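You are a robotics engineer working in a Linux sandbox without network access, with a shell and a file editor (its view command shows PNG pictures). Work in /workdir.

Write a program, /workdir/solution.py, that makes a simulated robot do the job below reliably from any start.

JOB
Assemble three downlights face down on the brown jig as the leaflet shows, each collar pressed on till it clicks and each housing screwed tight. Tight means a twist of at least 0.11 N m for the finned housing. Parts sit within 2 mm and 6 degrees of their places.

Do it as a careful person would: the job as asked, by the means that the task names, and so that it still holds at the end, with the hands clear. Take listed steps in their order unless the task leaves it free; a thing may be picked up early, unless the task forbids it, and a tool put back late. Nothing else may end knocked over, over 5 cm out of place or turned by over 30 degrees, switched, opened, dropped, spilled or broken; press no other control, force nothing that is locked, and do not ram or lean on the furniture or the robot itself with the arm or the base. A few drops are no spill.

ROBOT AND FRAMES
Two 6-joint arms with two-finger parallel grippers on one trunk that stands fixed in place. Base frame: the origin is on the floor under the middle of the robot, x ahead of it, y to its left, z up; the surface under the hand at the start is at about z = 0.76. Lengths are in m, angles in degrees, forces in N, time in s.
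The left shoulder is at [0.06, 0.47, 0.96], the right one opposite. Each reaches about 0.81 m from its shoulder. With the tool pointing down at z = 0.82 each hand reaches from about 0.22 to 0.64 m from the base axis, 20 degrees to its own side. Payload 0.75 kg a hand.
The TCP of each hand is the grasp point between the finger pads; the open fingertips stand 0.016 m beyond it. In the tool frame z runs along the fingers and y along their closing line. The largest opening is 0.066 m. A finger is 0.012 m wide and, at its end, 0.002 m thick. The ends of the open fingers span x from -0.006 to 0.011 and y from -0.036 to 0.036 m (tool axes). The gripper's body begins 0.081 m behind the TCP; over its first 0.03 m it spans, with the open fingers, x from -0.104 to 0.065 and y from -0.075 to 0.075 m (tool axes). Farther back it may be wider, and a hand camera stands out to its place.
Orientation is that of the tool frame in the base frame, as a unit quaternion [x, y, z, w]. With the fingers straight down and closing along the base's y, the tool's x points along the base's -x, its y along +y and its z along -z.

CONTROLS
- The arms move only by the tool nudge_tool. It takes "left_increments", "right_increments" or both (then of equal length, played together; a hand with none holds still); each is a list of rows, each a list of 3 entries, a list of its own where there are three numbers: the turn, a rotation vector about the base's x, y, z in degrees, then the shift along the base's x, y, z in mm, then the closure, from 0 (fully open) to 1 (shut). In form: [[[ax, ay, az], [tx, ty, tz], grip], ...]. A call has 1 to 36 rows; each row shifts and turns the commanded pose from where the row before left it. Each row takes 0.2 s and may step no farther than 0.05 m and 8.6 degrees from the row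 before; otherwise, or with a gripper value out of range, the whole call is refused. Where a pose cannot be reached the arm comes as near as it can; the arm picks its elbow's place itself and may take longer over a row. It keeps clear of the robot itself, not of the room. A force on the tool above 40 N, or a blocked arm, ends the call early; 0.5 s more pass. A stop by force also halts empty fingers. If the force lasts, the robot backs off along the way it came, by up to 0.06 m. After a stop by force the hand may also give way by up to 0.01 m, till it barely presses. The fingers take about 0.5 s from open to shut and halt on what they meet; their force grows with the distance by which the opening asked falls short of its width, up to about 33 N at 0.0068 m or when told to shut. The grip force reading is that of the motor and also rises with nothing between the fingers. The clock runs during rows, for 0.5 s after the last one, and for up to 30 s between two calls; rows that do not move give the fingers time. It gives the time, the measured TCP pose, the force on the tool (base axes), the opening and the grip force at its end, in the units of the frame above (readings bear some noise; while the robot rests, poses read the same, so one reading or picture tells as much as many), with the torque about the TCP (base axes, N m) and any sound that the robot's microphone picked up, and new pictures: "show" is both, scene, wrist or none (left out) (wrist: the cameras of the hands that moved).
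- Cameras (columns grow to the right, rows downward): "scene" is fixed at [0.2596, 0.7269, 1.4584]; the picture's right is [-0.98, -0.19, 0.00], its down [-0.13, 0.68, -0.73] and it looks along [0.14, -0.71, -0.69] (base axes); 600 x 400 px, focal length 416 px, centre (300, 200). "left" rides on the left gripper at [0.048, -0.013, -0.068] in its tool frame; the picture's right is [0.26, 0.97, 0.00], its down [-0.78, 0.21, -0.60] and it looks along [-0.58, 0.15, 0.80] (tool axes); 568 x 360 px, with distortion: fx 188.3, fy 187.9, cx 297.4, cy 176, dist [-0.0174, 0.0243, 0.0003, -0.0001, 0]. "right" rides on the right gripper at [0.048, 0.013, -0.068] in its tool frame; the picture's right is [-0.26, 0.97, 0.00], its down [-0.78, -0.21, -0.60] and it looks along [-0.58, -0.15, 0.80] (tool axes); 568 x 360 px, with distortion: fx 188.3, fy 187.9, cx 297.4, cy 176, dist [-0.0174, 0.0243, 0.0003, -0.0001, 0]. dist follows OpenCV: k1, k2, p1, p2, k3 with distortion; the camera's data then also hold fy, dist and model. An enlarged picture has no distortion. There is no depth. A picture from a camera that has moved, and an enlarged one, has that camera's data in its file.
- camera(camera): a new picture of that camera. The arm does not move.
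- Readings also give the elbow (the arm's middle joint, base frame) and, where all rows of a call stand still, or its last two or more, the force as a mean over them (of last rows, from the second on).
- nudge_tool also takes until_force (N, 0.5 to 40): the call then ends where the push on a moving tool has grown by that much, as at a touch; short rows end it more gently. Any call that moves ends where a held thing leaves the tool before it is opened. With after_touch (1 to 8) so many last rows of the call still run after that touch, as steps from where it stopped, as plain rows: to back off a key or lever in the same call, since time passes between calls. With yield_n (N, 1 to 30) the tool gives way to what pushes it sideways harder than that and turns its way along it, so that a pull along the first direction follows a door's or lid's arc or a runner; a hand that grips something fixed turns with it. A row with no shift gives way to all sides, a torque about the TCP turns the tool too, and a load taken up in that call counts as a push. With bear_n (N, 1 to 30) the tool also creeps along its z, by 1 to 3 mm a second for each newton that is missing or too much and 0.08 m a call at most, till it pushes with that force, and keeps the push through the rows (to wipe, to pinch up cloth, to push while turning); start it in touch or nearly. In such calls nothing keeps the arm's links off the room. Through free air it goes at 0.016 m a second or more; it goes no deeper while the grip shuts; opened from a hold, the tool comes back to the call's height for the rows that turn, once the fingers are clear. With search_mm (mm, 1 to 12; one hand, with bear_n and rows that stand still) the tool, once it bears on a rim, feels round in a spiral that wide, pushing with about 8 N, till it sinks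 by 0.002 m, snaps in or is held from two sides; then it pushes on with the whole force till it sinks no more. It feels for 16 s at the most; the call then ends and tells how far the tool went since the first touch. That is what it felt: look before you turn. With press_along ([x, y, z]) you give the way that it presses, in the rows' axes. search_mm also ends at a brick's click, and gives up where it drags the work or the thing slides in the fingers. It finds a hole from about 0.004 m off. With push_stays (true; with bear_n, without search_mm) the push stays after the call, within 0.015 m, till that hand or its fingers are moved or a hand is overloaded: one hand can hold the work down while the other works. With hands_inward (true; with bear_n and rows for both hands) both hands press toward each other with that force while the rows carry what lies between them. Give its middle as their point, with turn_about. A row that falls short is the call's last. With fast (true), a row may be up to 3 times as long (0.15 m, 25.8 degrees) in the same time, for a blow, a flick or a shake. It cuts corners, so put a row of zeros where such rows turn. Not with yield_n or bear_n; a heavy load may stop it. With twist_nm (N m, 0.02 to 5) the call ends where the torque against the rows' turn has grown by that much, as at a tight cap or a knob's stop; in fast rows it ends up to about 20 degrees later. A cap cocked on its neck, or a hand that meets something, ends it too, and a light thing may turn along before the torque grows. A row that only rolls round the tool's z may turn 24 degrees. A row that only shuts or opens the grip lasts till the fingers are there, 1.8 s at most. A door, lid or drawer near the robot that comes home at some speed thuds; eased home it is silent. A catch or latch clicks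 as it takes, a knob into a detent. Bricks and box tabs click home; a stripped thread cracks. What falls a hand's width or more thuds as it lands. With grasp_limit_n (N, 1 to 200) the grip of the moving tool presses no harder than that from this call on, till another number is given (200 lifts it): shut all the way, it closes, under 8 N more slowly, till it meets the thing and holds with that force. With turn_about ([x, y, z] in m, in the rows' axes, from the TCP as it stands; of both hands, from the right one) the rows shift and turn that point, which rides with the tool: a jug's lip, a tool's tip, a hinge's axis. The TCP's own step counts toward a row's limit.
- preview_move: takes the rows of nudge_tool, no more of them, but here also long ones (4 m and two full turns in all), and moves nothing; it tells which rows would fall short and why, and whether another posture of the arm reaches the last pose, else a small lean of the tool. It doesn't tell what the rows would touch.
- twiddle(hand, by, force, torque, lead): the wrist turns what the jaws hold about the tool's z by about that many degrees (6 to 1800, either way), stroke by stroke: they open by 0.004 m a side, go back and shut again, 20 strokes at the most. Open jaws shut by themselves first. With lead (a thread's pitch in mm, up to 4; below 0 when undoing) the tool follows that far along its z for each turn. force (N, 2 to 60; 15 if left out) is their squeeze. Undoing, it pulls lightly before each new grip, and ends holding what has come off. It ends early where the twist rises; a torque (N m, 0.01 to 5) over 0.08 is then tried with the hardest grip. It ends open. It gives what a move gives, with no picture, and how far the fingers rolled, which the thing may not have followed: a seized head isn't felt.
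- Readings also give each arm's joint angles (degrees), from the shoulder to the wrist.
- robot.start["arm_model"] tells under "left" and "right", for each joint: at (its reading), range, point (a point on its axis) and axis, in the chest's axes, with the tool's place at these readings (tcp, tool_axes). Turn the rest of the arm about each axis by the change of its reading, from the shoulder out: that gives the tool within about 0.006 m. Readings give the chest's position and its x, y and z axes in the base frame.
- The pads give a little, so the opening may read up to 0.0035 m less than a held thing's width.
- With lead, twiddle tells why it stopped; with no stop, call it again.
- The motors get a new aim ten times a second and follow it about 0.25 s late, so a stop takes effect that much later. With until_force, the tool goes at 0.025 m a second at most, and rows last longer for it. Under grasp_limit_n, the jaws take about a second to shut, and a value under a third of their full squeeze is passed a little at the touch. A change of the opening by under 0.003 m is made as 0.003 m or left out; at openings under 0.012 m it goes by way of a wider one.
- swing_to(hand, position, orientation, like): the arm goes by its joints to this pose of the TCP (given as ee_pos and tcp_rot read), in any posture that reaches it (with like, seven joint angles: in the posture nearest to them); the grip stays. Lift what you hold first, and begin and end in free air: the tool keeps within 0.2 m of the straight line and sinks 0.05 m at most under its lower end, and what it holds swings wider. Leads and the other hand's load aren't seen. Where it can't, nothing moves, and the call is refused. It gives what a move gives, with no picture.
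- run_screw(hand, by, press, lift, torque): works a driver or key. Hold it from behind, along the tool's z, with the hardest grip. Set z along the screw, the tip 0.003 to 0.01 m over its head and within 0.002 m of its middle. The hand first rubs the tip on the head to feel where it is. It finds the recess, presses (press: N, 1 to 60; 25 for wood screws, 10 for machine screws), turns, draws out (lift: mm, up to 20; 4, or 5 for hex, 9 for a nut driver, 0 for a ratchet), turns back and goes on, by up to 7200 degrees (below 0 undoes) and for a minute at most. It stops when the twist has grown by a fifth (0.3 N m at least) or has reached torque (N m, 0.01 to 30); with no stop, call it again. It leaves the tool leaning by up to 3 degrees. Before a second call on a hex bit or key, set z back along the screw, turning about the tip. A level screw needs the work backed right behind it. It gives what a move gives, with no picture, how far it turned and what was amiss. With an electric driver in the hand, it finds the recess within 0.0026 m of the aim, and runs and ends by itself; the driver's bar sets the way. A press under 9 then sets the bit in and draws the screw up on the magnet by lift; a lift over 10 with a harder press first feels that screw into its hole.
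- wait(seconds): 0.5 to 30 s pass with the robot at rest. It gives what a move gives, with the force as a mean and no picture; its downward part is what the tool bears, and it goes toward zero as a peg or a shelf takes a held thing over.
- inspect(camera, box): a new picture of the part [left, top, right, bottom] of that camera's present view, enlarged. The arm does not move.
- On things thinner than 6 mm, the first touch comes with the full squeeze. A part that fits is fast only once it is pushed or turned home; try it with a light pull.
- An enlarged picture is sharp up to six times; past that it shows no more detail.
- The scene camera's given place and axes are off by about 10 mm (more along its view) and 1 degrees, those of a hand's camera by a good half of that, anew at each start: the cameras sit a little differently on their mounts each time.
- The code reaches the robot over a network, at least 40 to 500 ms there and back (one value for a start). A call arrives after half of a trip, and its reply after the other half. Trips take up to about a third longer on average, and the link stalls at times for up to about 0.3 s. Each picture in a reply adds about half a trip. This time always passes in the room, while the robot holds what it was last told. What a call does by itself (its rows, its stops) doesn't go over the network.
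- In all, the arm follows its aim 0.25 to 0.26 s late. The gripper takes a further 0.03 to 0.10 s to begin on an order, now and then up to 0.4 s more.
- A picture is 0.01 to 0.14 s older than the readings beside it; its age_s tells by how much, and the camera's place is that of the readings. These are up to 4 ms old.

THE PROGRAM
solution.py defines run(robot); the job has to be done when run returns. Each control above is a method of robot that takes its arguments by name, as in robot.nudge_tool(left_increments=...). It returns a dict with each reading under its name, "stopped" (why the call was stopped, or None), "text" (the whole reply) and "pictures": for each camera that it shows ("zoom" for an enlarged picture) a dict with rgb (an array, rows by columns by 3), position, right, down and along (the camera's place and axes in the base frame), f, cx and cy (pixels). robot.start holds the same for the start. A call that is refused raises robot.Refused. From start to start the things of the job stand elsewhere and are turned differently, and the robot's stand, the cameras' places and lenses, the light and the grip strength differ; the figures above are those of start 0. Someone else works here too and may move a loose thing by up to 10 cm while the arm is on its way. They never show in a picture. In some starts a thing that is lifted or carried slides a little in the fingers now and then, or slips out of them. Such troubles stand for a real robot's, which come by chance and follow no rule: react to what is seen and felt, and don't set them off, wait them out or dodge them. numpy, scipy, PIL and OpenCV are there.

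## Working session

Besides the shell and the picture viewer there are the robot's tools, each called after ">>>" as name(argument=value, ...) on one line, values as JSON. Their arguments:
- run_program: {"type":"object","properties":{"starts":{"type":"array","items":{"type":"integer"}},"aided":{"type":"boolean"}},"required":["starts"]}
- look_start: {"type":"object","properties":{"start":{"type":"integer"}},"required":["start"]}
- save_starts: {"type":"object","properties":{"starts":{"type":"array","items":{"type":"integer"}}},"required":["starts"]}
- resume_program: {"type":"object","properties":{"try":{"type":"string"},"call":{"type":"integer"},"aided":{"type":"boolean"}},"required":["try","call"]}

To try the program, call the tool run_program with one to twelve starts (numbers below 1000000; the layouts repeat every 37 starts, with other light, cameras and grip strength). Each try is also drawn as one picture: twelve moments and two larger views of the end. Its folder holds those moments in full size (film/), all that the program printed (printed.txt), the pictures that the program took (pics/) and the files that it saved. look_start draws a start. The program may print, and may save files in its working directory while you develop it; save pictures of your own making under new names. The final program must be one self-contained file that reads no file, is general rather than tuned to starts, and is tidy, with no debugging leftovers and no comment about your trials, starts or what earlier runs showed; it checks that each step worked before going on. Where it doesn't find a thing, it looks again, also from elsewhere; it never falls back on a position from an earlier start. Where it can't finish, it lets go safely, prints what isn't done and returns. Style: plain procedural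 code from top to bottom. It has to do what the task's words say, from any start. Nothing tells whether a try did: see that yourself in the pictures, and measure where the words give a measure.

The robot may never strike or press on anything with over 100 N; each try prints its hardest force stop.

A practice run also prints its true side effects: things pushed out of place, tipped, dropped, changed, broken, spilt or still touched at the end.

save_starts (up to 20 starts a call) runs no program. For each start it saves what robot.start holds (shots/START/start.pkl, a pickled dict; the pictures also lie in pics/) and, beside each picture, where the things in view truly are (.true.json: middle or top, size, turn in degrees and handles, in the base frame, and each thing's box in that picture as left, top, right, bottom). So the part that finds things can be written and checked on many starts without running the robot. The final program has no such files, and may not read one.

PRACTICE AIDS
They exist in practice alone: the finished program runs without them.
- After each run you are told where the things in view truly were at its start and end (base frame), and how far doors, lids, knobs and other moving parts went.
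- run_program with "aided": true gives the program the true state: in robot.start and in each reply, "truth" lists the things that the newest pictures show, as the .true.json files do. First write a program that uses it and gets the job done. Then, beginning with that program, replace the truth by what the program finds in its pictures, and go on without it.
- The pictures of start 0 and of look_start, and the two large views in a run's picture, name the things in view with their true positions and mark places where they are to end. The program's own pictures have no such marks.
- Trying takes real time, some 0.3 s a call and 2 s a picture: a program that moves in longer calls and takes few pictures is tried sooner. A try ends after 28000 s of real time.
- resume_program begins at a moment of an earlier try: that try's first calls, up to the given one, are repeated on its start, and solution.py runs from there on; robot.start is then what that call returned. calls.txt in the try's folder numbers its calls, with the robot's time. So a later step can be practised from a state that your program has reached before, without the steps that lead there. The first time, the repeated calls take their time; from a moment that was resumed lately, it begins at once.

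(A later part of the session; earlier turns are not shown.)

```bash
cd /workdir && cp old/final_b.py solution.py; sed -n '/lets fall a led/,/verdict led/p' runs/069_start2002/dev.txt | grep -v "examine\|POOR\| base \|lead" | cut -c1-150; echo;  grep -B16 -A14 "does not sit right" runs/069_start2003/dev.txt | grep -v " base " | cut -c1-170
```

```text
The test lets fall a led in travel [532. -29. 830.] t=1009.2 call=557 cpu=267
The led has slipped out of the fingers.
   lost at 0.0186 [ 0.48 -0.01  0.86] t=1010.0 call=558 cpu=267
   way led [0.52 0.5 ] [469.2   -4.67 808.56] 2 tilt 0 rin(470,-10,12-25,t0,y-90) bow(470,-10,15-41,t0) len(470,-10,38-49,t0) col(470,-10,34-57,t0)
   way toppled led [0.39 0.36] [459.9   -1.7  810.87] 143 tilt 0 rin(470,-10,12-25,t0,y-90) bow(470,-10,15-41,t0) len(470,-10,38-49,t0) col(470,-10,34
   way upturned led [0.62 0.56] [470.03  -7.98 808.67] -7 tilt 0 rin(470,-10,12-25,t0,y-90) bow(470,-10,15-41,t0) len(470,-10,38-49,t0) col(470,-10,34
The upturned led is being set upright.
upturned led [ 0.47 -0.01  0.81] left 7.8 [-80. -70.  50.] [0.26 0.12 0.76] t=1015.8 call=562 cpu=286
   settling
     fetch  upturned led 0.26 [ 1.49  2.61 -1.99 -0.07  0.1   0.02]
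     fetch LOOSE upturned led 0.28 [  1.4    3.23   0.35 -14.07   0.25  -0.35]
   way led [0.52 0.5 ] [468.93  -4.77 808.72] 7 tilt 0 rin(470,-10,12-25,t0,y-90) bow(470,-10,15-41,t0) len(470,-10,38-49,t0) col(470,-10,34-57,t0)
   way toppled led [0.36 0.33] [458.44  -0.83 811.58] 177 tilt 0 rin(470,-10,12-25,t0,y-90) bow(470,-10,15-41,t0) len(470,-10,38-49,t0) col(470,-10,34
   way upturned led [0.63 0.55] [469.86  -8.42 808.59] 8 tilt 0 rin(470,-10,12-25,t0,y-90) bow(470,-10,15-41,t0) len(470,-10,38-49,t0) col(470,-10,34-
The upturned led is being set upright.
upturned led [ 0.47 -0.01  0.81] left 7.8 [-20. -70.  50.] [0.26 0.12 0.76] t=1058.8 call=571 cpu=306
     fetch  upturned led 0.28 [ 2.59  1.82 -1.92 -0.01 -0.05 -0.  ]
     fetch LOOSE upturned led 0.32 [ -1.25   3.36  -0.95   1.65 -15.23  -0.04]
The fallen led is looked for.
   way led [0.55 0.53] [544.55 -29.25 760.5 ] 0 tilt 0 mod(542,-33,0-9,t180)
   way toppled led [0.3  0.25] [544.76 -36.18 758.05] 92 tilt 0 mod(542,-33,0-9,t180)
   way upturned led [0.71 0.62] [545.27 -29.43 759.49] 0 tilt 0 mod(542,-33,0-9,t180)
The upturned led is being set upright.
upturned led [ 0.55 -0.03  0.76] right 23.4 [20. 60. 21.] [0.31 0.03 0.76] t=1153.8 call=594 cpu=367
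     fetch  upturned led 0.66 [ 0.46  0.13 -0.    0.02  0.03  0.01]
     fetch  upturned led 0.64 [ 0.07 -0.26 -0.04  0.01 -0.02  0.  ]
   miss [1.68 0.8  3.53]
   miss [-1.72 -2.4  -2.82]
   miss [0.32 1.58 1.57]
   width 0.0279 [-0.69 -0.61 -1.17 -0.17  0.19  0.01]
     held  upturned led 0.58 [ 0.34  0.02 -0.53 -1.03  0.4   0.  ]
     held LOOSE upturned led 0.59 [ 0.34 -0.   -0.49 -1.05  0.3  -0.09]
   set down [ 0.82  0.46 -1.53]
The upturned led is being set upright.
upturned led [0.31 0.02 0.76] left 7.8 [-90. -70.  50.] [0.26 0.12 0.76] t=1204.1 call=614 cpu=370
     fetch  upturned led 0.61 [ 0.04 -1.61  0.56 -0.45 -0.09  0.  ]
     fetch LOOSE upturned led 0.63 [ 0.15 -2.5  -0.6   1.12  0.09  0.01]
     fetch  upturned led 0.53 [-0.05  0.13 -0.    0.2  -0.01  0.02]
     fetch LOOSE upturned led 0.75 [ 0.12 -0.5  -0.72  1.94  0.03  0.14]
   width 0.0279 [-0.75 -0.88  0.93 -0.11  0.07 -0.  ]
     held  toppled led 0.72 [ 0.78 -0.99 -1.68  0.4   0.35 -0.05]
   set down [-0.98  3.19 -0.6 ]
The toppled led is being set upright.
toppled led [0.26 0.12 0.76] right 15.6 [110.  20.  21.] [0.31 0.09 0.76] t=1237.9 call=629 cpu=376
     fetch  toppled led 0.42 [-3.28 -1.61 -1.24  0.18  0.03 -0.22]
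     fetch LOOSE toppled led 0.82 [-3.19  0.92 -2.5   9.58  0.26  0.44]
     fetch  toppled led 0.73 [-0.29  0.08  0.15 -0.32 -0.12  0.03]
   width 0.0288 [ 0.14 -0.32 -1.12 -0.12  0.02  0.03]
     held  toppled led 0.59 [-1.38 -0.7   0.41 -0.84  2.46 -0.23]
     held LOOSE toppled led 0.6 [-1.43 -0.67  0.31 -0.75  2.99  0.04]
   set down [-0.15  0.12 -1.59]
The toppled led is being set upright.
toppled led [0.31 0.08 0.76] left 4.0 [ 20. -90. -40.] [0.31 0.03 0.76] t=1273.4 call=644 cpu=381
     fetch  toppled led 0.62 [-1.65  1.75  0.06 -0.01 -0.05  0.26]
     fetch  toppled led 0.48 [ 0.16  0.11  0.35  0.15 -0.39 -0.04]
     fetch LOOSE toppled led 0.49 [ -3.52  -5.61   1.67 -18.61   4.19   0.47]
   width 0.0288 [-0.51 -0.05 -1.09 -0.16  0.05 -0.27]
     held  led 0.52 [-0.19 -0.7  -2.28  0.74 -1.95  0.02]
     held LOOSE led 0.65 [ 0.49 -2.64 -2.6  -0.46 -3.07 -0.01]
   set down [ 1.42 -2.62  1.66]
   way led [0.78 0.75] [310.79  21.46 759.77] 0 tilt 0 mod(308,18,0-9,t0)
   way toppled led [0.21 0.2 ] [301.64  24.59 760.03] 144 tilt 0 mod(308,18,0-9,t0)
   way upturned led [0.58 0.58] [310.47  21.79 759.81] 0 tilt 0 mod(308,18,0-9,t0)
The verdict led ready mod(308,18,0-9,t0) t=1321.1 call=666 cpu=395

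     after  lens 0.48 [-0.67  0.9   0.03  0.09 -0.06  0.  ]
     after LOOSE lens 0.47 [ -0.21  -0.08   1.16 -12.33 -17.63  -0.08]
   POOR view lens 0.48
     after  lens 0.44 [-0.81  0.7   0.04 -0.09 -0.   -0.  ]
     after LOOSE lens 0.38 [-1.08  2.36  1.01 -2.86 -0.46  0.01]
   POOR view lens 0.44
     after  lens 0.4 [-0.63  1.04  0.01  0.02 -0.05  0.  ]
     after LOOSE lens 0.42 [-2.57  0.28  1.13  1.8  -1.78 -0.  ]
   POOR view lens 0.4
     after  lens 0.44 [-0.64  0.65  0.03 -0.17 -0.01 -0.  ]
     after LOOSE lens 0.43 [-0.66  0.67  0.05 -0.17  0.    0.01]
   POOR view lens 0.44
The lens does not sit right and is fitted anew.
The lens is missing and is looked for.
lens [0.51 0.04 0.8 ] right 22.0 [60. 60. 32.] None t=764.8 call=467 cpu=115
     fetch  lens 0.79 [-0.53  1.1   0.05  0.04 -0.15  0.  ]
     fetch  lens 0.81 [-0.27 -0.1   0.22 -0.04  0.   -0.01]
   width 0.0255 [-0.03  0.68  1.08  0.4  -0.17 -0.11]
     held  lens 0.84 [-0.11 -0.28 -0.38  0.01  0.12  0.  ]
     held  lens 0.82 [-0.01 -0.03 -0.01  0.   -0.01  0.  ]
   aim [0.06 0.37 8.23]
     held  lens 0.73 [-0.11  0.06 -0.07 -1.06  0.89 -0.  ]
   down [1.35 1.61 0.39] off 0.6 rin(520,40,12-25,t0,y-90) bow(521,41,15-42,t1) len(522,42,38-49,t1)
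```

```bash
cd /workdir; ls; ls src old; cmp solution.py old/final_b.py && echo same; wc -l src/*; cat build.sh; cat mkslip.sh
```

```text
E32.pkl
__pycache__
arms26.pkl
ba1.pkl
ba1.py
ba2.py
ba3.py
build.sh
cal15.py
cases.pkl
dbg.py
devlib.py
drop1.py
drop2.py
dv.py
e_touch.py
exp.py
exp2.py
exp3.py
exp_right.py
exp_slip.py
f1.py
fl.py
fl1.py
fl10.py
fl11.py
fl12.py
fl2.py
fl3.py
fl4.py
fl5.py
fl6.py
fl7.py
fl8.py
fl9.py
k1.py
k10.py
k11.py
k12.py
k13.py
k14.py
k15.py
k15a.txt
k15b.txt
k16.py
k16_0.pkl
k16_1.pkl
k2.py
k3.py
k4.py
k5.py
k6.py
k7.py
k8.py
k9.py
kin.py
lv.py
m1.py
m2.py
m3.py
m4.py
m5.py
m6.py
m7.py
m8.py
mkexp.py
mkres.py
mkslip.sh
montage.py
mv1.py
old
p1.py
p2.py
p3.py
p4.py
pics
press.pkl
q1.py
q10.py
q2.py
q3.py
q4.py
q5.py
q6.py
q7.py
q8.py
q9.py
r1.py
r2.py
r3.py
r4.py
r5.py
r6.py
r7.py
r8.py
rep1.py
res8.pkl
rings.pkl
runs
s1.py
s10.py
s11.py
s12.py
s13.py
s14.py
s2.py
s3.py
s4.py
s5.py
s6.py
s7.py
s8.py
s9.py
seg.py
seqs.pkl
shots
solution.py
src
st.py
start0
t1.py
t10.py
t2.py
t3.py
t4.py
t5.py
t6.py
t7.py
t8.py
t9.py
tv.py
v
w1015.pkl
world10.pkl
world11.pkl
world13.pkl
world14.pkl
world16.pkl
world19.pkl
world4.pkl
world8.pkl
world9.pkl
old:
final_a.py
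final_b.py
src_032
src_036
src_038
src_042
src_044
src_046
src_v1

src:
a_geometry.py
b_shapes.py
c_vision.py
d_arm.py
e_calibration.py
f_survey.py
g_plan.py
h_handle.py
hh_fallen.py
i_run.py
same
  105 src/a_geometry.py
  142 src/b_shapes.py
  147 src/c_vision.py
  251 src/d_arm.py
  123 src/e_calibration.py
  178 src/f_survey.py
  200 src/g_plan.py
  395 src/h_handle.py
  112 src/hh_fallen.py
  175 src/i_run.py
 1828 total
#!/bin/bash
cd /workdir
if [ "$1" = final ]; then cat src/*.py | grep -v '#dev$' > solution.py; else cat src/*.py dbg.py > solution.py; fi
python3 -m py_compile solution.py && wc -l solution.py
#!/bin/bash
cd /workdir; ./build.sh >/dev/null; echo "$1" >> solution.py; cat exp_slip.py >> solution.py; python3 -m py_compile solution.py
```

```bash
cd /workdir; cat src/a_geometry.py src/b_shapes.py src/c_vision.py
```

```text
"""Assembles three downlights on their jig with two arms and their wrist cameras."""
import cv2
import numpy as np
from scipy.optimize import least_squares
from scipy.spatial.transform import Rotation

MM = 0.001
DEG = np.pi / 180
UP = np.array([0.0, 0.0, 1.0])
TABLE = 0.76
AHEAD = np.array([0.48, 0.0, TABLE])  # the middle of the hands' common reach, where a search begins


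# ---------------------------------------------------------------- frames and kinematics

UPPER_ARM, FOREARM, HAND = 0.30585, 0.3, 0.1998
FINGERTIP = 0.016
ELBOW_BEND = 11.227


def frame(position=(0, 0, 0), turn=(0, 0, 0)):
    """A 4 x 4 pose from a position and a rotation vector or matrix."""
    pose = np.eye(4)
    turn = np.asarray(turn, float)
    pose[:3, :3] = turn if turn.ndim == 2 else cv2.Rodrigues(turn)[0]
    pose[:3, 3] = position
    return pose


def inverse(pose):
    return frame(-pose[:3, 3] @ pose[:3, :3], pose[:3, :3].T)


def apply(pose, points):
    return points @ pose[:3, :3].T + pose[:3, 3]


def shifted(pose, shift):
    return frame(pose[:3, 3] + shift, pose[:3, :3])


def difference(pose, origin):
    """Shift and rotation vector that take origin to pose, in the axes they are given in."""
    turn = Rotation.from_matrix(pose[:3, :3] @ origin[:3, :3].T).as_rotvec()
    return np.r_[pose[:3, 3] - origin[:3, 3], turn]


def unit(vector):
    return vector / np.linalg.norm(vector)


def wrap(angle, period=2 * np.pi):
    return (angle + period / 2) % period - period / 2


def heading_of(pose):
    return np.arctan2(pose[1, 0], pose[0, 0])


def levelled(pose):
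    return frame(pose[:3, 3], heading_of(pose) * UP)


def about_y(angle):
    c, s = np.cos(angle), np.sin(angle)
    return np.array([[c, 0, s], [0, 1, 0], [-s, 0, c]])


def about_z(angle):
    c, s = np.cos(angle), np.sin(angle)
    return np.array([[c, -s, 0], [s, c, 0], [0, 0, 1]])


def leaning(heading, lean):
    """Tool axes with the fingers down, leaning toward a heading, and a level closing line."""
    return about_z(heading) @ about_y(np.pi - lean)


def forward(shoulder, q):
    """Pose of the TCP and the arm's Jacobian at the joint angles q."""
    base = about_z(q[0])
    upper = base @ about_y(q[1])
    fore = upper @ about_y(q[2])
    rolled = fore @ about_z(q[3])
    hand = rolled @ about_y(q[4]) @ about_z(q[5])
    elbow = shoulder + UPPER_ARM * upper[:, 2]
    wrist = elbow + FOREARM * fore[:, 2]
    tcp = wrist + HAND * hand[:, 2]
    axes = np.array([UP, base[:, 1], base[:, 1], fore[:, 2], rolled[:, 1], hand[:, 2]])
    levers = tcp - np.array([shoulder, shoulder, elbow, wrist, wrist, wrist])
    return frame(tcp, hand), np.hstack([np.cross(axes, levers), axes]).T


def backward(shoulder, pose):
    """Joint angles for a TCP pose; a pose beyond reach gives a straight elbow."""
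    wrist = pose[:3, 3] - HAND * pose[:3, 2] - shoulder
    bend = np.clip((wrist @ wrist - UPPER_ARM ** 2 - FOREARM ** 2) / (2 * UPPER_ARM * FOREARM), -1, 1)
    swing, elbow = np.arctan2(wrist[1], wrist[0]), np.arccos(bend)
    lift = (np.arctan2(np.hypot(wrist[0], wrist[1]), wrist[2])
            - np.arctan2(FOREARM * np.sin(elbow), UPPER_ARM + FOREARM * bend))
    m = (about_z(swing) @ about_y(lift + elbow)).T @ pose[:3, :3]
    return np.array([swing, lift, elbow, np.arctan2(m[1, 2], m[0, 2]),
                     np.arccos(np.clip(m[2, 2], -1, 1)), np.arctan2(m[2, 1], -m[2, 0])])


# ---------------------------------------------------------------- what the things look like

CELL = 0.2 * MM


def circle(radius, height, x=0.0, y=0.0, count=72):
    """Points and tangents of a level circle; sizes in mm."""
    angle = np.arange(count) * 2 * np.pi / count
    c, s = np.cos(angle), np.sin(angle)
    return np.c_[radius * c + x, radius * s + y, np.full(count, height)] * MM, np.c_[-s, c, np.zeros(count)]


def line(start, end, count):
    """Points and tangents of a straight edge, clear of its ends; sizes in mm."""
    start, end = np.array(start) * MM, np.array(end) * MM
    points = start + (end - start) * ((np.arange(count) + 1) / (count + 1))[:, None]
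    return points, np.tile(unit(end - start), (count, 1))


def turned(edge, angle):
    return tuple(part @ about_z(angle).T for part in edge)


def make_shape(edges, profile=None):
    """A thing's visible edges and, for a round thing, the solid that its (r, z) profile sweeps."""
    shape = {'points': np.vstack([edge[0] for edge in edges]), 'tangents': np.vstack([edge[1] for edge in edges])}
    if profile:
        solid = np.zeros((350, 250), np.uint8)
        cv2.fillPoly(solid, [np.round(np.array(profile) * MM / CELL).astype(np.int32)], 1)
        shape['solid'] = cv2.erode(solid, np.ones((3, 3)))
        shape['radius'], shape['top'] = np.max(profile, axis=0) * MM
    return shape


def finger_shape(width):
    """The edges that outline both fingers, in the tool frame."""
    edges = []
    for side in (-1, 1):
        def at(x, y, z):
            return x, side * (width / MM / 2 + y), z
        edges += [line(at(8.1, 1.76, 16), at(14.3, 14.75, -14), 20), line(at(7.5, 0, 16), at(-1.5, 0, 16), 8),
                  line(at(-1.8, 0, 16), at(-12.05, 2.75, -14), 20)]
    return make_shape(edges)


def finger_corners(width, side):
    """Corners of a block that holds one finger, in the tool frame."""
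    corners = np.array([(8.2, 0, 16), (8.2, 1.8, 16), (-1.8, 0, 16), (-1.8, 1.8, 16),
                        (21, 5, -44), (21, 28, -44), (-22.5, 5, -44), (-22.5, 28, -44)]) * MM
    return (corners + [0, width / 2, 0]) * [1, side, 1]


JIG_NEAR, JIG_FAR, JIG_END, JIG_TOP, PITCH = -62.25, 52.35, 175.1, 12.0, 115.2
LOWER_EDGE, UPPER_EDGE, BOSS = 0.6, 10.9, (17.1, 17.9)


def jig_shape(eye, outline=False):
    """The jig's edges, or only its outline, as an eye at this place in the jig's frame sees them."""
    corners = [(JIG_NEAR, -JIG_END), (JIG_NEAR, JIG_END), (JIG_FAR, JIG_END), (JIG_FAR, -JIG_END)]
    beyond = [JIG_NEAR - eye[0] / MM, eye[1] / MM - JIG_END, eye[0] / MM - JIG_FAR, -JIG_END - eye[1] / MM]
    edges = [] if outline else [circle(*BOSS, y=k * PITCH, count=36) for k in (-1, 0, 1)]
    for k, count in enumerate((70, 24, 70, 24)):
        heights = [UPPER_EDGE] if beyond[k] < 25 else [LOWER_EDGE] if outline else [LOWER_EDGE, UPPER_EDGE]
        edges += [line((*corners[k], height), (*corners[(k + 1) % 4], height), count) for height in heights]
    return make_shape(edges)


PINS = [(x, y) for x in (-7.75, 7.75) for y in (-40.6, 40.6)]
PIN_TOP = 24.9

LEAFLET_HALF, LEAFLET_SLOPE, LEAFLET_TOP = 210, 56.5 * DEG, 265
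LEAFLET_SHAPE = make_shape([line((0, -LEAFLET_HALF, 1.3), (0, LEAFLET_HALF, 1.3), 40)] + [
    line((0, y, 1.3), (150 * np.cos(LEAFLET_SLOPE), y, 1.3 + 150 * np.sin(LEAFLET_SLOPE)), 30)
    for y in (-LEAFLET_HALF, LEAFLET_HALF)])

EAR = ([line((x, -4, z), (x, 4, z), 3) for x, z in ((30.9, 8.7), (35.1, 10.3), (39, 10.3), (43.9, 8.7))]
       + [line((31, y, 8.7), (44, y, 8.7), 6) for y in (-4, 4)])
EARS = EAR + [turned(edge, np.pi) for edge in EAR]
FIN = [line((13, -1.15, 62.3), (26.3, -1.15, 62.3), 4), line((13, 1.15, 62.3), (26.3, 1.15, 62.3), 4),
       line((26.85, -1.5, 62.3), (26.85, 1.5, 62.3), 2)]
FINS = [turned(edge, k * np.pi / 8) for k in range(16) for edge in FIN]
SHAPES = {
    'jig': make_shape([circle(*BOSS)] + [circle(1.2, PIN_TOP, x, y, 12) for x, y in PINS]
                      + [circle(3, JIG_TOP, x, y, 12) for x, y in PINS], [(0, 12), (18, 12), BOSS, (0, BOSS[1])]),
    'ring': make_shape([circle(35.1, 3), circle(24.35, 13.1), circle(23.35, 12.9), circle(19.9, 3)] + EARS,
                       [(20, 0), (35.1, 0), (35.1, 3), (24.35, 3), (24.35, 13), (23.35, 13), (23.35, 3), (20, 3)]),
    'bowl': make_shape([circle(10.95, 23.4), circle(15.4, 26), circle(22.15, 1)],
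                       [(0, 0), (22.1, 0), (21, 10), (15.4, 20), (15.4, 26), (14.2, 26), (14.2, 23.4), (0, 23.4)]),
    'lens': make_shape([circle(13.57, 8), circle(12.02, 8.15), circle(13.56, 0.66)],
                       [(0, 0), (13.55, 0), (13.55, 8), (0, 8)]),
    'collar': make_shape([circle(4.9, 22.85, count=36), circle(16, 17.9), circle(17.85, 17.9), circle(19, 0.35)],
                         [(0, 0), (19, 0), (17.85, 17.8), (8, 17.8), (6.1, 22.7), (0, 22.7)]),
    'led': make_shape([circle(10, 9.2), circle(15.03, 8.6), circle(15.1, 0.2)], [(0, 0), (15, 0), (15, 8.7), (0, 9)]),
    'housing': make_shape([circle(28.55, 1.9)] + FINS, [(0, 0), (28.5, 0), (26.3, 62), (0, 62)])}

# The leaflet's steps in their order. In mm: the width that the fingers read, the height of their tips on the
# part, how high over the table the part comes to rest at a station, and how far above that it is still free.
# Then the share of its edges that a picture bears out in plain view, and how much an upright hand counts in seating it.
PARTS = {
    'ring': {'width': 48.6, 'hold': 4.2, 'seat': 12.0, 'free': 13, 'plain': 0.6, 'care': 2},
    'bowl': {'width': 30.7, 'hold': 19.0, 'seat': 14.8, 'free': 12, 'plain': 0.7, 'care': 2},
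    'lens': {'width': 25.4, 'hold': 4.2, 'seat': 38.2, 'free': 5, 'plain': 0.72, 'care': 5},
    'collar': {'width': 36.5, 'hold': 6.0, 'seat': 35.0, 'free': 15, 'plain': 0.72, 'care': 2},
    'led': {'width': 28.9, 'hold': 3.3, 'seat': 51.6, 'free': 7, 'plain': 0.72, 'care': 2},
    'housing': {'width': 52.7, 'hold': 42.0, 'seat': 19.0, 'free': 9, 'plain': 0.8, 'care': 2}}
STEPS = tuple(PARTS)
COLLAR_SHOULDER, THREAD, SCREW_TRAVEL = 17.9 * MM, 1.5 * MM, 4 * MM
TWIST = {1: 0.2, -1: 0.45}  # N m at which a stroke ends, screwing down and undoing

# How a part may lie after a fall: its tilt, the height of its foot's middle, and the rims (r, z) that show then.
FALLS = {
    'toppled lens': (90, 13.55, [(13.55, 0.3), (13.55, 8)]),
    'upturned lens': (180, 10.3, [(13.55, 0.3), (13.55, 8), (12.02, 8), (4, 10.3)]),
    'toppled collar': (90, 19, [(19, 0.35), (17.85, 17.9), (16, 17.9), (4.9, 22.85)]),
    'upturned collar': (180, 22.85, [(19, 0.35), (17.85, 17.9), (17.5, 0)]),
    'toppled led': (90, 15.05, [(15.05, 0.2), (15.05, 8.7), (15.05, 6.4), (8.6, 0), (10, 9.2)]),
    'upturned led': (180, 9.2, [(15.05, 0.2), (15.05, 8.7), (15.05, 6.4), (8.6, 0)]),
    'toppled housing': (92, 28.5, [(28.5, 0.3), (26.85, 62.3)]),
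    'upturned housing': (180, 62.3, [(28.5, 0.3), (26.85, 62.3), (25, 0)])}


def upright(kind):
    return kind.split()[-1]


def add_fallen(kind, tilt, height, rims):
    """Enters a fallen part as a kind of its own, with its top toward x and its point of grip over the origin."""
    part, body = PARTS[upright(kind)], SHAPES[upright(kind)]
    grip = about_y(tilt * DEG) @ [0, 0, part['hold']]
    lie = frame(np.array([-grip[0], 0, height]) * MM, about_y(tilt * DEG))
    edges = make_shape([circle(*rim) for rim in rims])
    points = apply(lie, edges['points'])
    SHAPES[kind] = {'points': points, 'tangents': edges['tangents'] @ lie[:3, :3].T, 'top': points[:, 2].max(),
                    'radius': np.linalg.norm(points[:, :2], axis=1).max(), 'lie': lie, 'rims': rims,
                    'body': {} if kind == 'upturned lens' else body}
    PARTS[kind] = {**part, 'hold': height + grip[2], 'plain': 0.62}


for fall, figures in FALLS.items():
    add_fallen(fall, *figures)


# ---------------------------------------------------------------- fitting shapes to pictures

def project(view, points):
    """Pixels and depths of world points."""
    local = (points - view['camera'][:3, 3]) @ view['camera'][:3, :3]
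    depth = local[..., 2]
    return local[..., :2] / np.maximum(depth, 1e-3)[..., None] * view['f'] + view['centre'], depth


def sample(image, pixels):
    """Values of an image at pixels of any shape; zero outside of it."""
    grid = pixels.reshape(-1, pixels.shape[-2], 2).astype(np.float32)
    values = cv2.remap(image, grid, None, cv2.INTER_LINEAR)
    return values.reshape(pixels.shape[:-1] + image.shape[2:])


def smooth(rgb, sigma):
    """The picture on a scale that gives edges in the shade the weight of those in the light."""
    return cv2.GaussianBlur(np.sqrt(rgb.astype(np.float32) + 8), (0, 0), sigma)


def edge_directions(image, faint):
    """Per pixel, cosine and sine of twice the edge normal's angle, fading out on faint edges."""
    dx = cv2.Sobel(image, cv2.CV_32F, 1, 0, scale=0.125)
    dy = cv2.Sobel(image, cv2.CV_32F, 0, 1, scale=0.125)
    xx, yy, xy = (dx * dx).sum(2), (dy * dy).sum(2), (dx * dy).sum(2)
    return np.dstack([xx - yy, 2 * xy]) / (xx + yy + faint ** 2)[..., None]


def edge_normals(view, points, tangents):
    pixels = project(view, points)[0]
    along = project(view, points + 1e-4 * tangents)[0] - pixels
    along /= np.linalg.norm(along, axis=1, keepdims=True) + 1e-12
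    return pixels, np.c_[-along[:, 1], along[:, 0]]


def hidden(points, eye, shape, pose):
    """Which points the solid of a round shape hides from the eye."""
    if 'body' in shape:
        return hidden(points, eye, shape['body'], pose @ shape['lie'])
    if 'solid' not in shape:
        return np.zeros(len(points), bool)
    local = inverse(pose)
    points, eye = apply(local, points), apply(local, eye)
    rays = (eye - points) / np.linalg.norm(eye - points, axis=1, keepdims=True)
    length = np.clip((shape['top'] - points[:, 2]) / np.maximum(rays[:, 2], 0.01), 2 * MM, 0.09).max()
    path = points[:, None] + rays[:, None] * np.arange(0.7 * MM, length, 0.7 * MM)[:, None]
    cells = np.stack([np.hypot(path[..., 0], path[..., 1]), path[..., 2]], -1) / CELL
    return sample(shape['solid'], cells).max(1) > 0


def with_flanks(shape, eye):
    """A fallen part's edges together with the two lines that outline its side for this eye."""
    x, y, _ = apply(inverse(shape['lie']), eye) / MM
    (first, start), (last, end) = shape['rims'][:2]
    flank = line((first, 0, start), (last, 0, end), int(end - start))
    grazing = np.arccos(min(1.0, first / np.hypot(x, y)))
    flanks = make_shape([turned(flank, np.arctan2(y, x) + side * grazing) for side in (-1, 1)])
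    return make_shape([(shape['points'], shape['tangents']),
                       (apply(shape['lie'], flanks['points']), flanks['tangents'] @ shape['lie'][:3, :3].T)])


def exposed_edges(view, shape, pose, others=()):
    """The edge points of a shape that no solid hides, and their tangents, in the shape's frame."""
    eye = view['camera'][:3, 3]
    edges = with_flanks(shape, apply(inverse(pose), eye)) if 'lie' in shape else shape
    world = apply(pose, edges['points'])
    seen = project(view, world)[1] > 0.02
    for other, place in ((shape, pose), *others):
        seen &= ~hidden(world, eye, other, place)
    return edges['points'][seen], edges['tangents'][seen]


def visible_edges(view, shape, pose, others=()):
    """Those exposed edge points that lie in the free part of the picture."""
    points, tangents = exposed_edges(view, shape, pose, others)
    seen = sample(view['free'], project(view, apply(pose, points))[0]) > 0 if len(points) else []
    return points[seen], tangents[seen]


def shift_grid(wide, long, step, high=0.0):
    """Shifts on a grid that spans so many mm to either side along x, y and z."""
    axes = [np.arange(-(half // step), half // step + 1) * step for half in (wide, long, high)]
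    return np.stack(np.meshgrid(*axes), -1).reshape(-1, 3) * MM


def match(view, shape, pose, shifts, others=()):
    """For each shift of the pose: how well the shape's edges lie along the picture's, and the share in view."""
    points, tangents = exposed_edges(view, shape, pose, others)
    if len(points) < 12:
        return np.zeros((2, len(shifts)))
    some = np.linspace(0, len(points) - 1, min(len(points), 101)).astype(int)
    world = apply(pose, points[some])
    normals = edge_normals(view, world, tangents[some] @ pose[:3, :3].T)[1]
    wanted = np.c_[normals[:, 0] ** 2 - normals[:, 1] ** 2, 2 * normals[:, 0] * normals[:, 1]]
    pixels = project(view, world + shifts[:, None])[0]
    free = sample(view['free'], pixels)
    agreement = ((sample(view['directions'], pixels) * wanted).sum(2) * free).mean(1)
    return agreement / (0.2 + 0.8 * free.mean(1)), free.mean(1)


def nearest_edges(view, pixels, normals, reach):
    """Distance along each normal to the best edge within reach, and how distinct that edge is."""
    steps = np.arange(-reach - 1.5, reach + 1.75, 0.5)
    tangents = np.c_[normals[:, 1], -normals[:, 0]]
    lines = pixels[:, None] + normals[:, None] * steps[:, None]
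    profile = sum(sample(view['image'], lines + side * tangents[:, None]) for side in (-1.5, 0, 1.5)) / 3
    slope = np.linalg.norm(profile[:, 4:] - profile[:, :-4], axis=2)
    usable = cv2.erode(sample(view['free'], lines), np.ones((1, 5)))[:, 3:-3] > 0
    before, here, after = slope[:, :-2], slope[:, 1:-1], slope[:, 2:]
    steps = steps[3:-3]
    peaks = (here >= before) & (here > after) & usable
    merit = peaks * np.sqrt(here) * np.exp(-(steps / reach) ** 2)
    best = np.arange(len(pixels)), merit.argmax(1)
    between = 0.25 * (before - after)[best] / np.minimum((before - 2 * here + after)[best], -1e-6)
    strength = (here * peaks)[best] ** 2
    return steps[best[1]] + np.clip(between, -0.5, 0.5), strength / (strength + 0.45 ** 2)


def refine(view, shape, guess, slack, reaches, others=(), start=None):
    """Fits a pose to the picture's edges; slack is how far the guess may be off, as shift and turn.

    The fit holds the pose, its covariance, and the share of the shape's visible edges that the
    picture bears out.
    """
    pose = guess if start is None else start
    for reach in reaches:
        points, tangents = visible_edges(view, shape, pose, others)
        if len(points) < 12:
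            return {'pose': pose, 'share': 0.0, 'spread': np.diag(slack ** 2)}
        pixels, normals = edge_normals(view, apply(pose, points), tangents @ pose[:3, :3].T)
        gaps, strength = nearest_edges(view, pixels, normals, reach)
        targets = pixels + normals * gaps[:, None]
        for _ in range(3):
            world = apply(pose, points)
            pixels, depth = project(view, world)
            gaps = ((targets - pixels) * normals).sum(1)
            toward = np.c_[normals * view['f'], -((pixels - view['centre']) * normals).sum(1)]
            toward = toward / depth[:, None] @ view['camera'][:3, :3].T
            slopes = np.c_[toward, np.cross(world - pose[:3, 3], toward)]
            weights = strength / (1 + (gaps / (0.25 * reach)) ** 2) / reach ** 2
            spread = np.linalg.inv(slopes.T @ (slopes * weights[:, None]) + np.diag(slack ** -2.0))
            step = spread @ (slopes.T @ (weights * gaps) - difference(pose, guess) / slack ** 2)
            pose = frame(pose[:3, 3] + step[:3], cv2.Rodrigues(step[3:])[0] @ pose[:3, :3])
    return {'pose': pose, 'share': float(np.mean(strength * (np.abs(gaps) < 1.2))), 'spread': spread}
```

```bash
cd /workdir; cat src/d_arm.py src/e_calibration.py
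```

```text
# ---------------------------------------------------------------- moving the arms

OPEN = 0.066
SAG = np.array([0.0, 2.3, 1.27, 3.1, 2.0, 0.0]) * DEG  # per metre of a joint's lever
PLAY = np.array([0.12, 0.33, 0.33, 0.16, 0.18, 0.15]) * DEG


def stated_camera(picture):
    """The pose that a picture states for its camera."""
    axes = np.transpose([picture['right'], picture['down'], picture['along']])
    return frame(picture['position'], Rotation.from_matrix(axes).as_matrix())


def new_arm(start, name):
    """What is known of an arm: its model, its errors and its latest state."""
    shoulder = np.round(np.add(start['arm_model'][name]['point'][1], start['chest position']), 3)
    arm = {'name': name, 'side': 1 if name == 'left' else -1, 'shoulder': shoulder, 'offsets': np.zeros(6),
           'base': np.zeros(3), 'opening': OPEN, 'load': None, 'parked': False}
    note(arm, start)
    arm['aim'] = tool_pose(arm)
    arm['mount'] = arm['stated mount'] = inverse(tool_pose(arm)) @ stated_camera(start['pictures'][name])
    return arm


def note(arm, reply):
    """Takes in a reply's readings; the joint angles are sharpened with the finer pose reading."""
    name, flip = arm['name'], -arm['side']
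    a = reply[name + '_joint angles']
    q = np.array([flip * a[0], a[1] + ELBOW_BEND, a[3] - ELBOW_BEND, flip * a[4], a[5], flip * a[6]]) * DEG
    pose, jacobian = forward(arm['shoulder'], q)
    read = frame(reply[name + '_ee_pos'], Rotation.from_quat(reply[name + '_tcp_rot']).as_matrix())
    trust = np.repeat([1e4, 1.2e3], 3)
    slopes = jacobian * trust[:, None]
    misfit = difference(read, pose) * trust
    arm['q'] = q + np.linalg.solve(slopes.T @ slopes + 1.6e3 ** 2 * np.eye(6), slopes.T @ misfit)
    arm['width'] = reply[name + '_width']


def tool_pose(arm, q=None):
    """Where the tool truly is at these joint readings (the present ones if left out)."""
    return shifted(forward(arm['shoulder'], (arm['q'] if q is None else q) + arm['offsets'])[0], arm['base'])


def joints_for(arm, pose):
    """The joint readings at which the tool truly has this pose."""
    return backward(arm['shoulder'] + arm['base'], pose) - arm['offsets']


def command_for(arm, q, way=0):
    """The pose to command so that the joints get to q against their weight and, going this way, their friction."""
    sag = SAG * forward(arm['shoulder'], q)[1][2]
    play = PLAY + [0, 0.4 * abs(sag[1]), 0, 0, 0, 0]
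    return forward(arm['shoulder'], q + sag + way * play)[0]


def play(robot, arm, commands, **options):
    """Plays commanded poses, as a rule one to a row, and returns the last reply."""
    rows = []
    for command in commands:
        step = difference(command, arm['aim'])
        pieces = 1 + int(max(np.linalg.norm(step[:3]) / 0.049, np.linalg.norm(step[3:]) / (8.5 * DEG)))
        shift, turn = np.round(step[:3] / MM / pieces, 1), np.round(step[3:] / DEG / pieces, 2)
        arm['aim'] = frame(arm['aim'][:3, 3] + pieces * shift * MM,
                           cv2.Rodrigues(pieces * turn * DEG)[0] @ arm['aim'][:3, :3])
        rows += [[turn.tolist(), shift.tolist(), float(1 - arm['opening'] / OPEN)]] * pieces
    for first in range(0, len(rows), 36):
        reply = robot.nudge_tool(**{arm['name'] + '_increments': rows[first:first + 36]}, **options)
        note(arm, reply)
        if reply['stopped']:
            print('   STOPPED', reply['stopped'])  #dev
            break
    return reply


def relax(robot, arm):
    """Commands the arm to stay where it is without pushing; later rows build on this command."""
    command = command_for(arm, arm['q'])
    try:
        note(arm, robot.swing_to(hand=arm['name'], position=command[:3, 3].tolist(),
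                                 orientation=Rotation.from_matrix(command[:3, :3]).as_quat().tolist()))
        arm['aim'] = command
    except robot.Refused:
        print('   REFUSED relax')  #dev
        play(robot, arm, [command])


def drive(robot, arm, commands, **options):
    """Plays commanded poses; where the robot has changed the command itself, it is set anew."""
    reply = play(robot, arm, commands, **options)
    if reply['stopped'] or 'bear_n' in options:
        arm['aim'] = forward(arm['shoulder'], arm['q'])[0]
        relax(robot, arm)
    return reply


def set_fingers(robot, arm, opening):
    arm['opening'] = float(np.clip(opening, 0, OPEN))
    drive(robot, arm, [arm['aim']])


def follow(robot, arm, poses, **options):
    """Takes the tool through true poses, one to a row, with the joints' sag and friction made up for."""
    commands, way, before = [], np.zeros(6), arm['q']
    for pose in poses:
        q = joints_for(arm, pose)
        way, before = np.clip(way + (q - before) / (0.1 * DEG), -1, 1), q
        commands.append(command_for(arm, q, way))
    arm['parked'] = False
    before = arm['q']  #dev
    reply = drive(robot, arm, commands + commands[-1:], **options)
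    LOG.append(('follow', arm['name'], np.array([before] + [joints_for(arm, p) for p in poses]), way, arm['q'], bool(reply['stopped']), arm['load'] and arm['load']['kind'], __import__('sys')._getframe(2).f_code.co_name, __import__('sys')._getframe(2).f_lineno))  #dev
    return reply


def bearing(arm, point):
    """Heading from the arm's shoulder to a point."""
    return np.arctan2(point[1] - arm['shoulder'][1], point[0] - arm['shoulder'][0])


def between(arm, start, end, shares):
    """Poses on the way from start to end: the wrist goes straight, and the hand turns evenly against the arm."""
    first, last = (pose[:3, 3] - HAND * pose[:3, 2] for pose in (start, end))
    axes = about_z(-bearing(arm, first)) @ start[:3, :3]
    turn = Rotation.from_matrix(axes.T @ about_z(-bearing(arm, last)) @ end[:3, :3]).as_rotvec()
    poses = []
    for share in shares:
        wrist = first + (last - first) * share
        hand = about_z(bearing(arm, wrist)) @ axes @ cv2.Rodrigues(turn * share)[0]
        poses.append(frame(wrist + HAND * hand[:, 2], hand))
    return poses


def ramp(arm, start, end, pace):
    """Poses from start to end, easing in and out, at most pace apart."""
    poses = between(arm, start, end, np.linspace(0, 1, 5))
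    steps = np.array([difference(b, a) for a, b in zip(poses, poses[1:])])
    length = 4 * max(np.linalg.norm(steps[:, :3], axis=1).max() / pace,
                     np.linalg.norm(steps[:, 3:], axis=1).max() / (7.5 * DEG))
    speeds = np.r_[0.4, np.ones(int(length)), 0.6, 0.2]
    return between(arm, start, end, np.cumsum(speeds) / speeds.sum())


def move(robot, arm, *poses, pace=0.04, **options):
    """Takes the tool to one true pose after the other."""
    legs = zip((tool_pose(arm), *poses), poses)
    return follow(robot, arm, [pose for start, end in legs for pose in ramp(arm, start, end, pace)], **options)


def descend(robot, arm, pose):
    """Lowers the tool to a pose; where it misses, it comes down anew and aims off by its miss."""
    goal = pose
    move(robot, arm, goal, pace=0.006)
    for _ in range(4):
        miss = (pose - tool_pose(arm))[:3, 3]
        if np.linalg.norm(miss) < 2 * MM:
            break
        print('   miss', miss / MM)  #dev
        goal = shifted(goal, 0.6 * np.clip(miss, -3 * MM, 3 * MM))
        move(robot, arm, within_reach(arm, shifted(goal, 0.008 * UP)), pace=0.005)
        move(robot, arm, goal, pace=0.005)


def pointing(tip, heading, lean):
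    """The tool pose that has the fingertips' middle at tip."""
    axes = leaning(heading, lean)
    return frame(tip - axes @ [0.003, 0, FINGERTIP], axes)


def strain(arm, pose):
    """A cost for coming near the ends of the joints' ranges or a straight elbow; infinite beyond them."""
    q = joints_for(arm, pose) / DEG
    if not (q[1] < 80.8 and 15 < q[2] < 158 and abs(q[3]) < 115 and 9 < q[4] < 118 and abs(q[5]) < 160):
        return np.inf
    return np.sum(np.maximum([(q[1] - 76) / 2, (42 - q[2]) / 8, (q[2] - 135) / 12, (35 - q[4]) / 10], 0) ** 2)


def within_reach(arm, pose):
    """The pose, drawn toward the shoulder as far as the arm needs it."""
    inward = about_z(bearing(arm, pose[:3, 3] - HAND * pose[:3, 2])) @ [-0.002, 0, 0]
    while joints_for(arm, pose)[2] < 16 * DEG:
        pose = shifted(pose, inward)
    return pose


def go_high(robot, arm, pose):
    """Takes the empty hand to a pose high above the table, lifting it first if it is low."""
    here = tool_pose(arm)
    lift = [within_reach(arm, shifted(here, (0.89 - here[2, 3]) * UP))] if here[2, 3] < 0.88 else []
    move(robot, arm, *lift, within_reach(arm, pose))


def park(robot, arm):
    """Takes the hand to the front of its own shoulder, out of the other's way."""
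    if not arm['parked']:
        go_high(robot, arm, pointing(arm['shoulder'] + [0.27, 0, 0.02], 0, 0))
        arm['parked'] = True


# ---------------------------------------------------------------- looking

WHOLE = (0, 0, 568, 360)


def look(robot, arm, box):
    """A picture of the hand's camera with its true pose and with the fingers masked out.

    It is taken anew while the arm is still coming to rest.
    """
    for _ in range(3):
        before = tool_pose(arm)
        picture = robot.inspect(camera=arm['name'], box=[int(edge) for edge in box])['pictures']['zoom']
        LOG.append(('look', arm['name'], backward(arm['shoulder'], stated_camera(picture) @ inverse(arm['stated mount'])), arm['q']))  #dev
        arm['q'] = backward(arm['shoulder'], stated_camera(picture) @ inverse(arm['stated mount']))
        if np.linalg.norm((tool_pose(arm) - before)[:3, 3]) < 1.3 * MM:
            break
        print('   settling')  #dev
    rgb = np.asarray(picture['rgb'])
    view = {'rgb': rgb, 'f': picture['f'], 'centre': np.array([picture['cx'], picture['cy']]), 'q': arm['q'],
            'image': smooth(rgb, 0.8), 'directions': edge_directions(smooth(rgb, 1.4), 0.1)}
    return place_view(view, arm)


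def place_view(view, arm):
    """Gives a view the poses that the arm's calibration implies, and its mask."""
    view['tool'] = tool_pose(arm, view['q'])
    view['camera'] = view['tool'] @ arm['mount']
    view['free'] = np.pad(np.ones(np.subtract(view['rgb'].shape[:2], 4), np.uint8), 2)
    for side in (-1, 1):
        pixels = project(view, apply(view['tool'], finger_corners(arm['width'], side)))[0]
        hull = cv2.convexHull(np.clip(pixels, -2e4, 2e4).astype(np.int32))
        cv2.fillConvexPoly(view['free'], hull, 0)
        cv2.polylines(view['free'], [hull], True, 0, int(3 + view['f'] / 70))
    return view


def look_at(robot, arm, points):
    """An enlarged picture that holds all of these world points."""
    whole = {'camera': tool_pose(arm) @ arm['mount'], 'f': 188.0, 'centre': np.array([297.0, 176.0])}
    pixels = np.clip(project(whole, points)[0], 0, [568, 360])
    low, high = pixels.min(0), pixels.max(0)
    half = np.array([284, 180]) * np.clip(((high - low + 8) / [568, 360]).max(), 0.25, 1)
    middle = np.clip((low + high) / 2, half, [568, 360] - half)
    return look(robot, arm, np.r_[middle - half, middle + half])


def on_plane(view, pixels, height):
    """The world points at this height that the pixels show."""
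    rays = np.c_[(pixels - view['centre']) / view['f'], np.ones(len(pixels))] @ view['camera'][:3, :3].T
    return view['camera'][:3, 3] + rays * ((height - view['camera'][2, 3]) / np.minimum(rays[:, 2:], -1e-3))


# ---------------------------------------------------------------- finding the jig and calibrating on it

CALIBRATION_VIEWS = (  # station (1 is the one nearest to the arm), heading from the radial, lean, tip height
    (0.6, 0, 12, 0.92), (1, -45, 8, 0.87), (1, 50, 8, 0.87), (0.7, 35, 28, 0.86), (0.7, -40, 28, 0.86),
    (0, 0, 32, 0.86), (1, 0, -5, 0.86), (0, -20, 20, 0.87), (0, 25, 22, 0.87))
CALIBRATION_BOX = (127, 0, 467, 215)


def fit_fingers(view):
    """The gripper's pose as this view has it, from the outline of the open fingers."""
    dark = cv2.GaussianBlur(np.clip(view['rgb'].max(2), 45, 85).astype(np.float32), (0, 0), view['f'] / 160)
    dark = np.dstack([dark / 12] * 3)
    bare = {**view, 'free': np.pad(np.ones(np.subtract(dark.shape[:2], 4), np.uint8), 2)}
    rough = {**bare, 'image': dark, 'directions': edge_directions(dark, 0.1)}
    shape = finger_shape(OPEN)
    shifts = shift_grid(13, 13, 1, 13) @ view['camera'][:3, :3].T
    start = shifted(view['tool'], shifts[match(rough, shape, view['tool'], shifts)[0].argmax()])
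    slack = np.repeat([20 * MM, 3 * DEG], 3)
    start = refine(rough, shape, view['tool'], slack, (12, 7, 4), start=start)['pose']
    return refine(bare, shape, view['tool'], slack, (2.5, 1.5), start=start)


def brown_patch(view, middle, margin):
    """The pixels of the largest brown patch that lies within margin of a jig with this middle."""
    red, green, blue = np.moveaxis(cv2.GaussianBlur(view['rgb'], (0, 0), 1).astype(np.float32), 2, 0)
    brown = (red > 1.25 * green + 3) & (red > 1.4 * blue) & (red > 40)
    places = on_plane(view, np.argwhere(brown)[:, ::-1], TABLE + JIG_TOP * MM)
    brown[brown] = (np.abs(places - middle)[:, :2] < np.array([-JIG_NEAR, JIG_END]) * MM + margin).all(1)
    count, labels, stats, _ = cv2.connectedComponentsWithStats(brown.astype(np.uint8))
    if count < 2 or stats[1:, cv2.CC_STAT_AREA].max() < 800:
        return None
    return np.argwhere(labels == 1 + stats[1:, cv2.CC_STAT_AREA].argmax())[:, ::-1]


def fit_jig(view, guess, margin):
    """The jig's pose as this view has it, given that it lies within margin of the guess."""
    board = brown_patch(view, guess[:3, 3], margin)
    if board is None:
        return {'share': 0.0}
    filled = np.zeros(view['rgb'].shape, np.float32)
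    cv2.fillConvexPoly(filled, cv2.convexHull(board.astype(np.int32)), (3, 3, 3))
    rough = {**view, 'image': cv2.GaussianBlur(filled, (0, 0), 1.5)}
    slack = np.array([margin, margin, 0.01, 2 * DEG, 2 * DEG, 4 * DEG])
    outline = jig_shape(apply(inverse(guess), view['camera'][:3, 3]), outline=True)
    fits = []
    for start in (guess, refine(rough, outline, guess, slack, (100, 60, 40, 25, 15, 8))['pose']):
        shape = jig_shape(apply(inverse(start), view['camera'][:3, 3]))
        fits += [refine(view, shape, guess, 4 * slack, reaches, start=start)
                 for reaches in ((12, 8, 5, 3, 2, 1.5), (5, 3, 2, 1.5))]
    return max(fits, key=lambda fit: fit['share'])


def sighting(view, fit, is_jig):
    """A fit with what is needed to compare it with a model of the arm."""
    wobble = np.diag(np.repeat([0.3 * MM, 0.08 * DEG] if is_jig else [0.3 * MM, 0.5 * DEG], 3))
    wobble[:3, 3:] = np.cross(wobble[3:, 3:], fit['pose'][:3, 3] - view['tool'][:3, 3]).T
    weight = np.linalg.inv(np.linalg.cholesky(fit['spread'] + wobble @ wobble.T))
    return {'q': view['q'], 'camera': view['camera'], 'pose': fit['pose'], 'weight': weight, 'is_jig': is_jig}


def solve_errors(arm, sightings, jig):
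    """Finds the joint offsets, base shift and camera mount that explain the sightings; returns the misfit."""
    stated = arm['stated mount']
    slack = np.r_[np.array([3, 0.7, 0.7, 2.5, 2.5, 2.5]) * DEG, 0.03, 0.03, 0.01, np.repeat([6 * MM, 0.7 * DEG], 3)]

    def misfit(scaled):
        x = scaled * slack
        arm['offsets'], arm['base'] = x[:6], x[6:9]
        arm['mount'] = frame(stated[:3, 3] + x[9:12], cv2.Rodrigues(x[12:])[0] @ stated[:3, :3])
        errors = []
        for seen in sightings:
            in_tool = inverse(tool_pose(arm, seen['q'])) @ jig if seen['is_jig'] else np.eye(4)
            error = seen['weight'] @ difference(seen['camera'] @ inverse(arm['mount']) @ in_tool, seen['pose'])
            errors.append(error / (1 + error @ error / 25) ** 0.25)
        return np.r_[np.ravel(errors), scaled]

    errors = misfit(least_squares(misfit, np.zeros(15), max_nfev=8).x)[:-15].reshape(-1, 6)
    return np.sqrt(np.mean(errors[[seen['is_jig'] for seen in sightings]] ** 2, axis=1))


def sight_jig(arm, view, guess, margin, sightings):
    """Adds what a view shows of the fingers and the jig to the sightings; tells whether the jig was there."""
    fingers = fit_fingers(view)
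    if fingers['share'] > 0.8:
        sightings.append(sighting(view, fingers, False))
        arm['mount'] = inverse(fingers['pose']) @ view['camera']
    board = fit_jig(place_view(view, arm), guess, margin)
    if board['share'] > 0.65:
        sightings.append(sighting(view, board, True))
    return board['share'] > 0.65


def calibrate(robot, arm, jig):
    """Finds the jig (unless it is known) and, on it, the arm's errors. Returns the jig's pose or None."""
    sightings = []
    middle = AHEAD if jig is None else jig[:3, 3]
    for back, aside in ((0.13, 0), (0.11, 0), (0.16, 0), (0.08, 0.15), (0.12, 0), (0.12, -0.15), (0.12, 0)):
        heading = bearing(arm, middle) / 3
        tip = middle + about_z(heading) @ [-back, aside, 0.21]
        move(robot, arm, within_reach(arm, pointing(tip, heading, 14 * DEG)))
        view = look(robot, arm, WHOLE)
        board = brown_patch(view, middle, [0.1, 0.25])
        if board is None:
            continue
        places = on_plane(view, board, TABLE + JIG_TOP * MM)
        seen = np.r_[np.percentile(places[:, :2], [1, 99], axis=0).mean(0), TABLE]
        centred, middle = np.linalg.norm(seen - middle) < 0.06, seen if jig is None else middle
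        if (centred or jig is not None) and sight_jig(arm, view, frame(middle), 0.06, sightings):
            break
    else:
        return None
    if jig is None:
        jig = frame([*sightings[-1]['pose'][:2, 3], TABLE])
    solve_errors(arm, sightings, jig)
    for station, turn, lean, height in CALIBRATION_VIEWS:
        tip = np.r_[jig[:2, 3] + [0, station * arm['side'] * PITCH * MM], height]
        move(robot, arm, within_reach(arm, pointing(tip, bearing(arm, tip) + turn * DEG, lean * DEG)))
        sight_jig(arm, look(robot, arm, CALIBRATION_BOX), jig, 0.04, sightings)
        misfits = solve_errors(arm, sightings, jig)
    print(arm['name'], len(sightings), misfits.round(1), arm['offsets'] / DEG, arm['base'] / MM, difference(arm['mount'], arm['stated mount']) / np.repeat([MM, DEG], 3))  #dev
    return jig if (misfits < 2).sum() >= 5 else None
```

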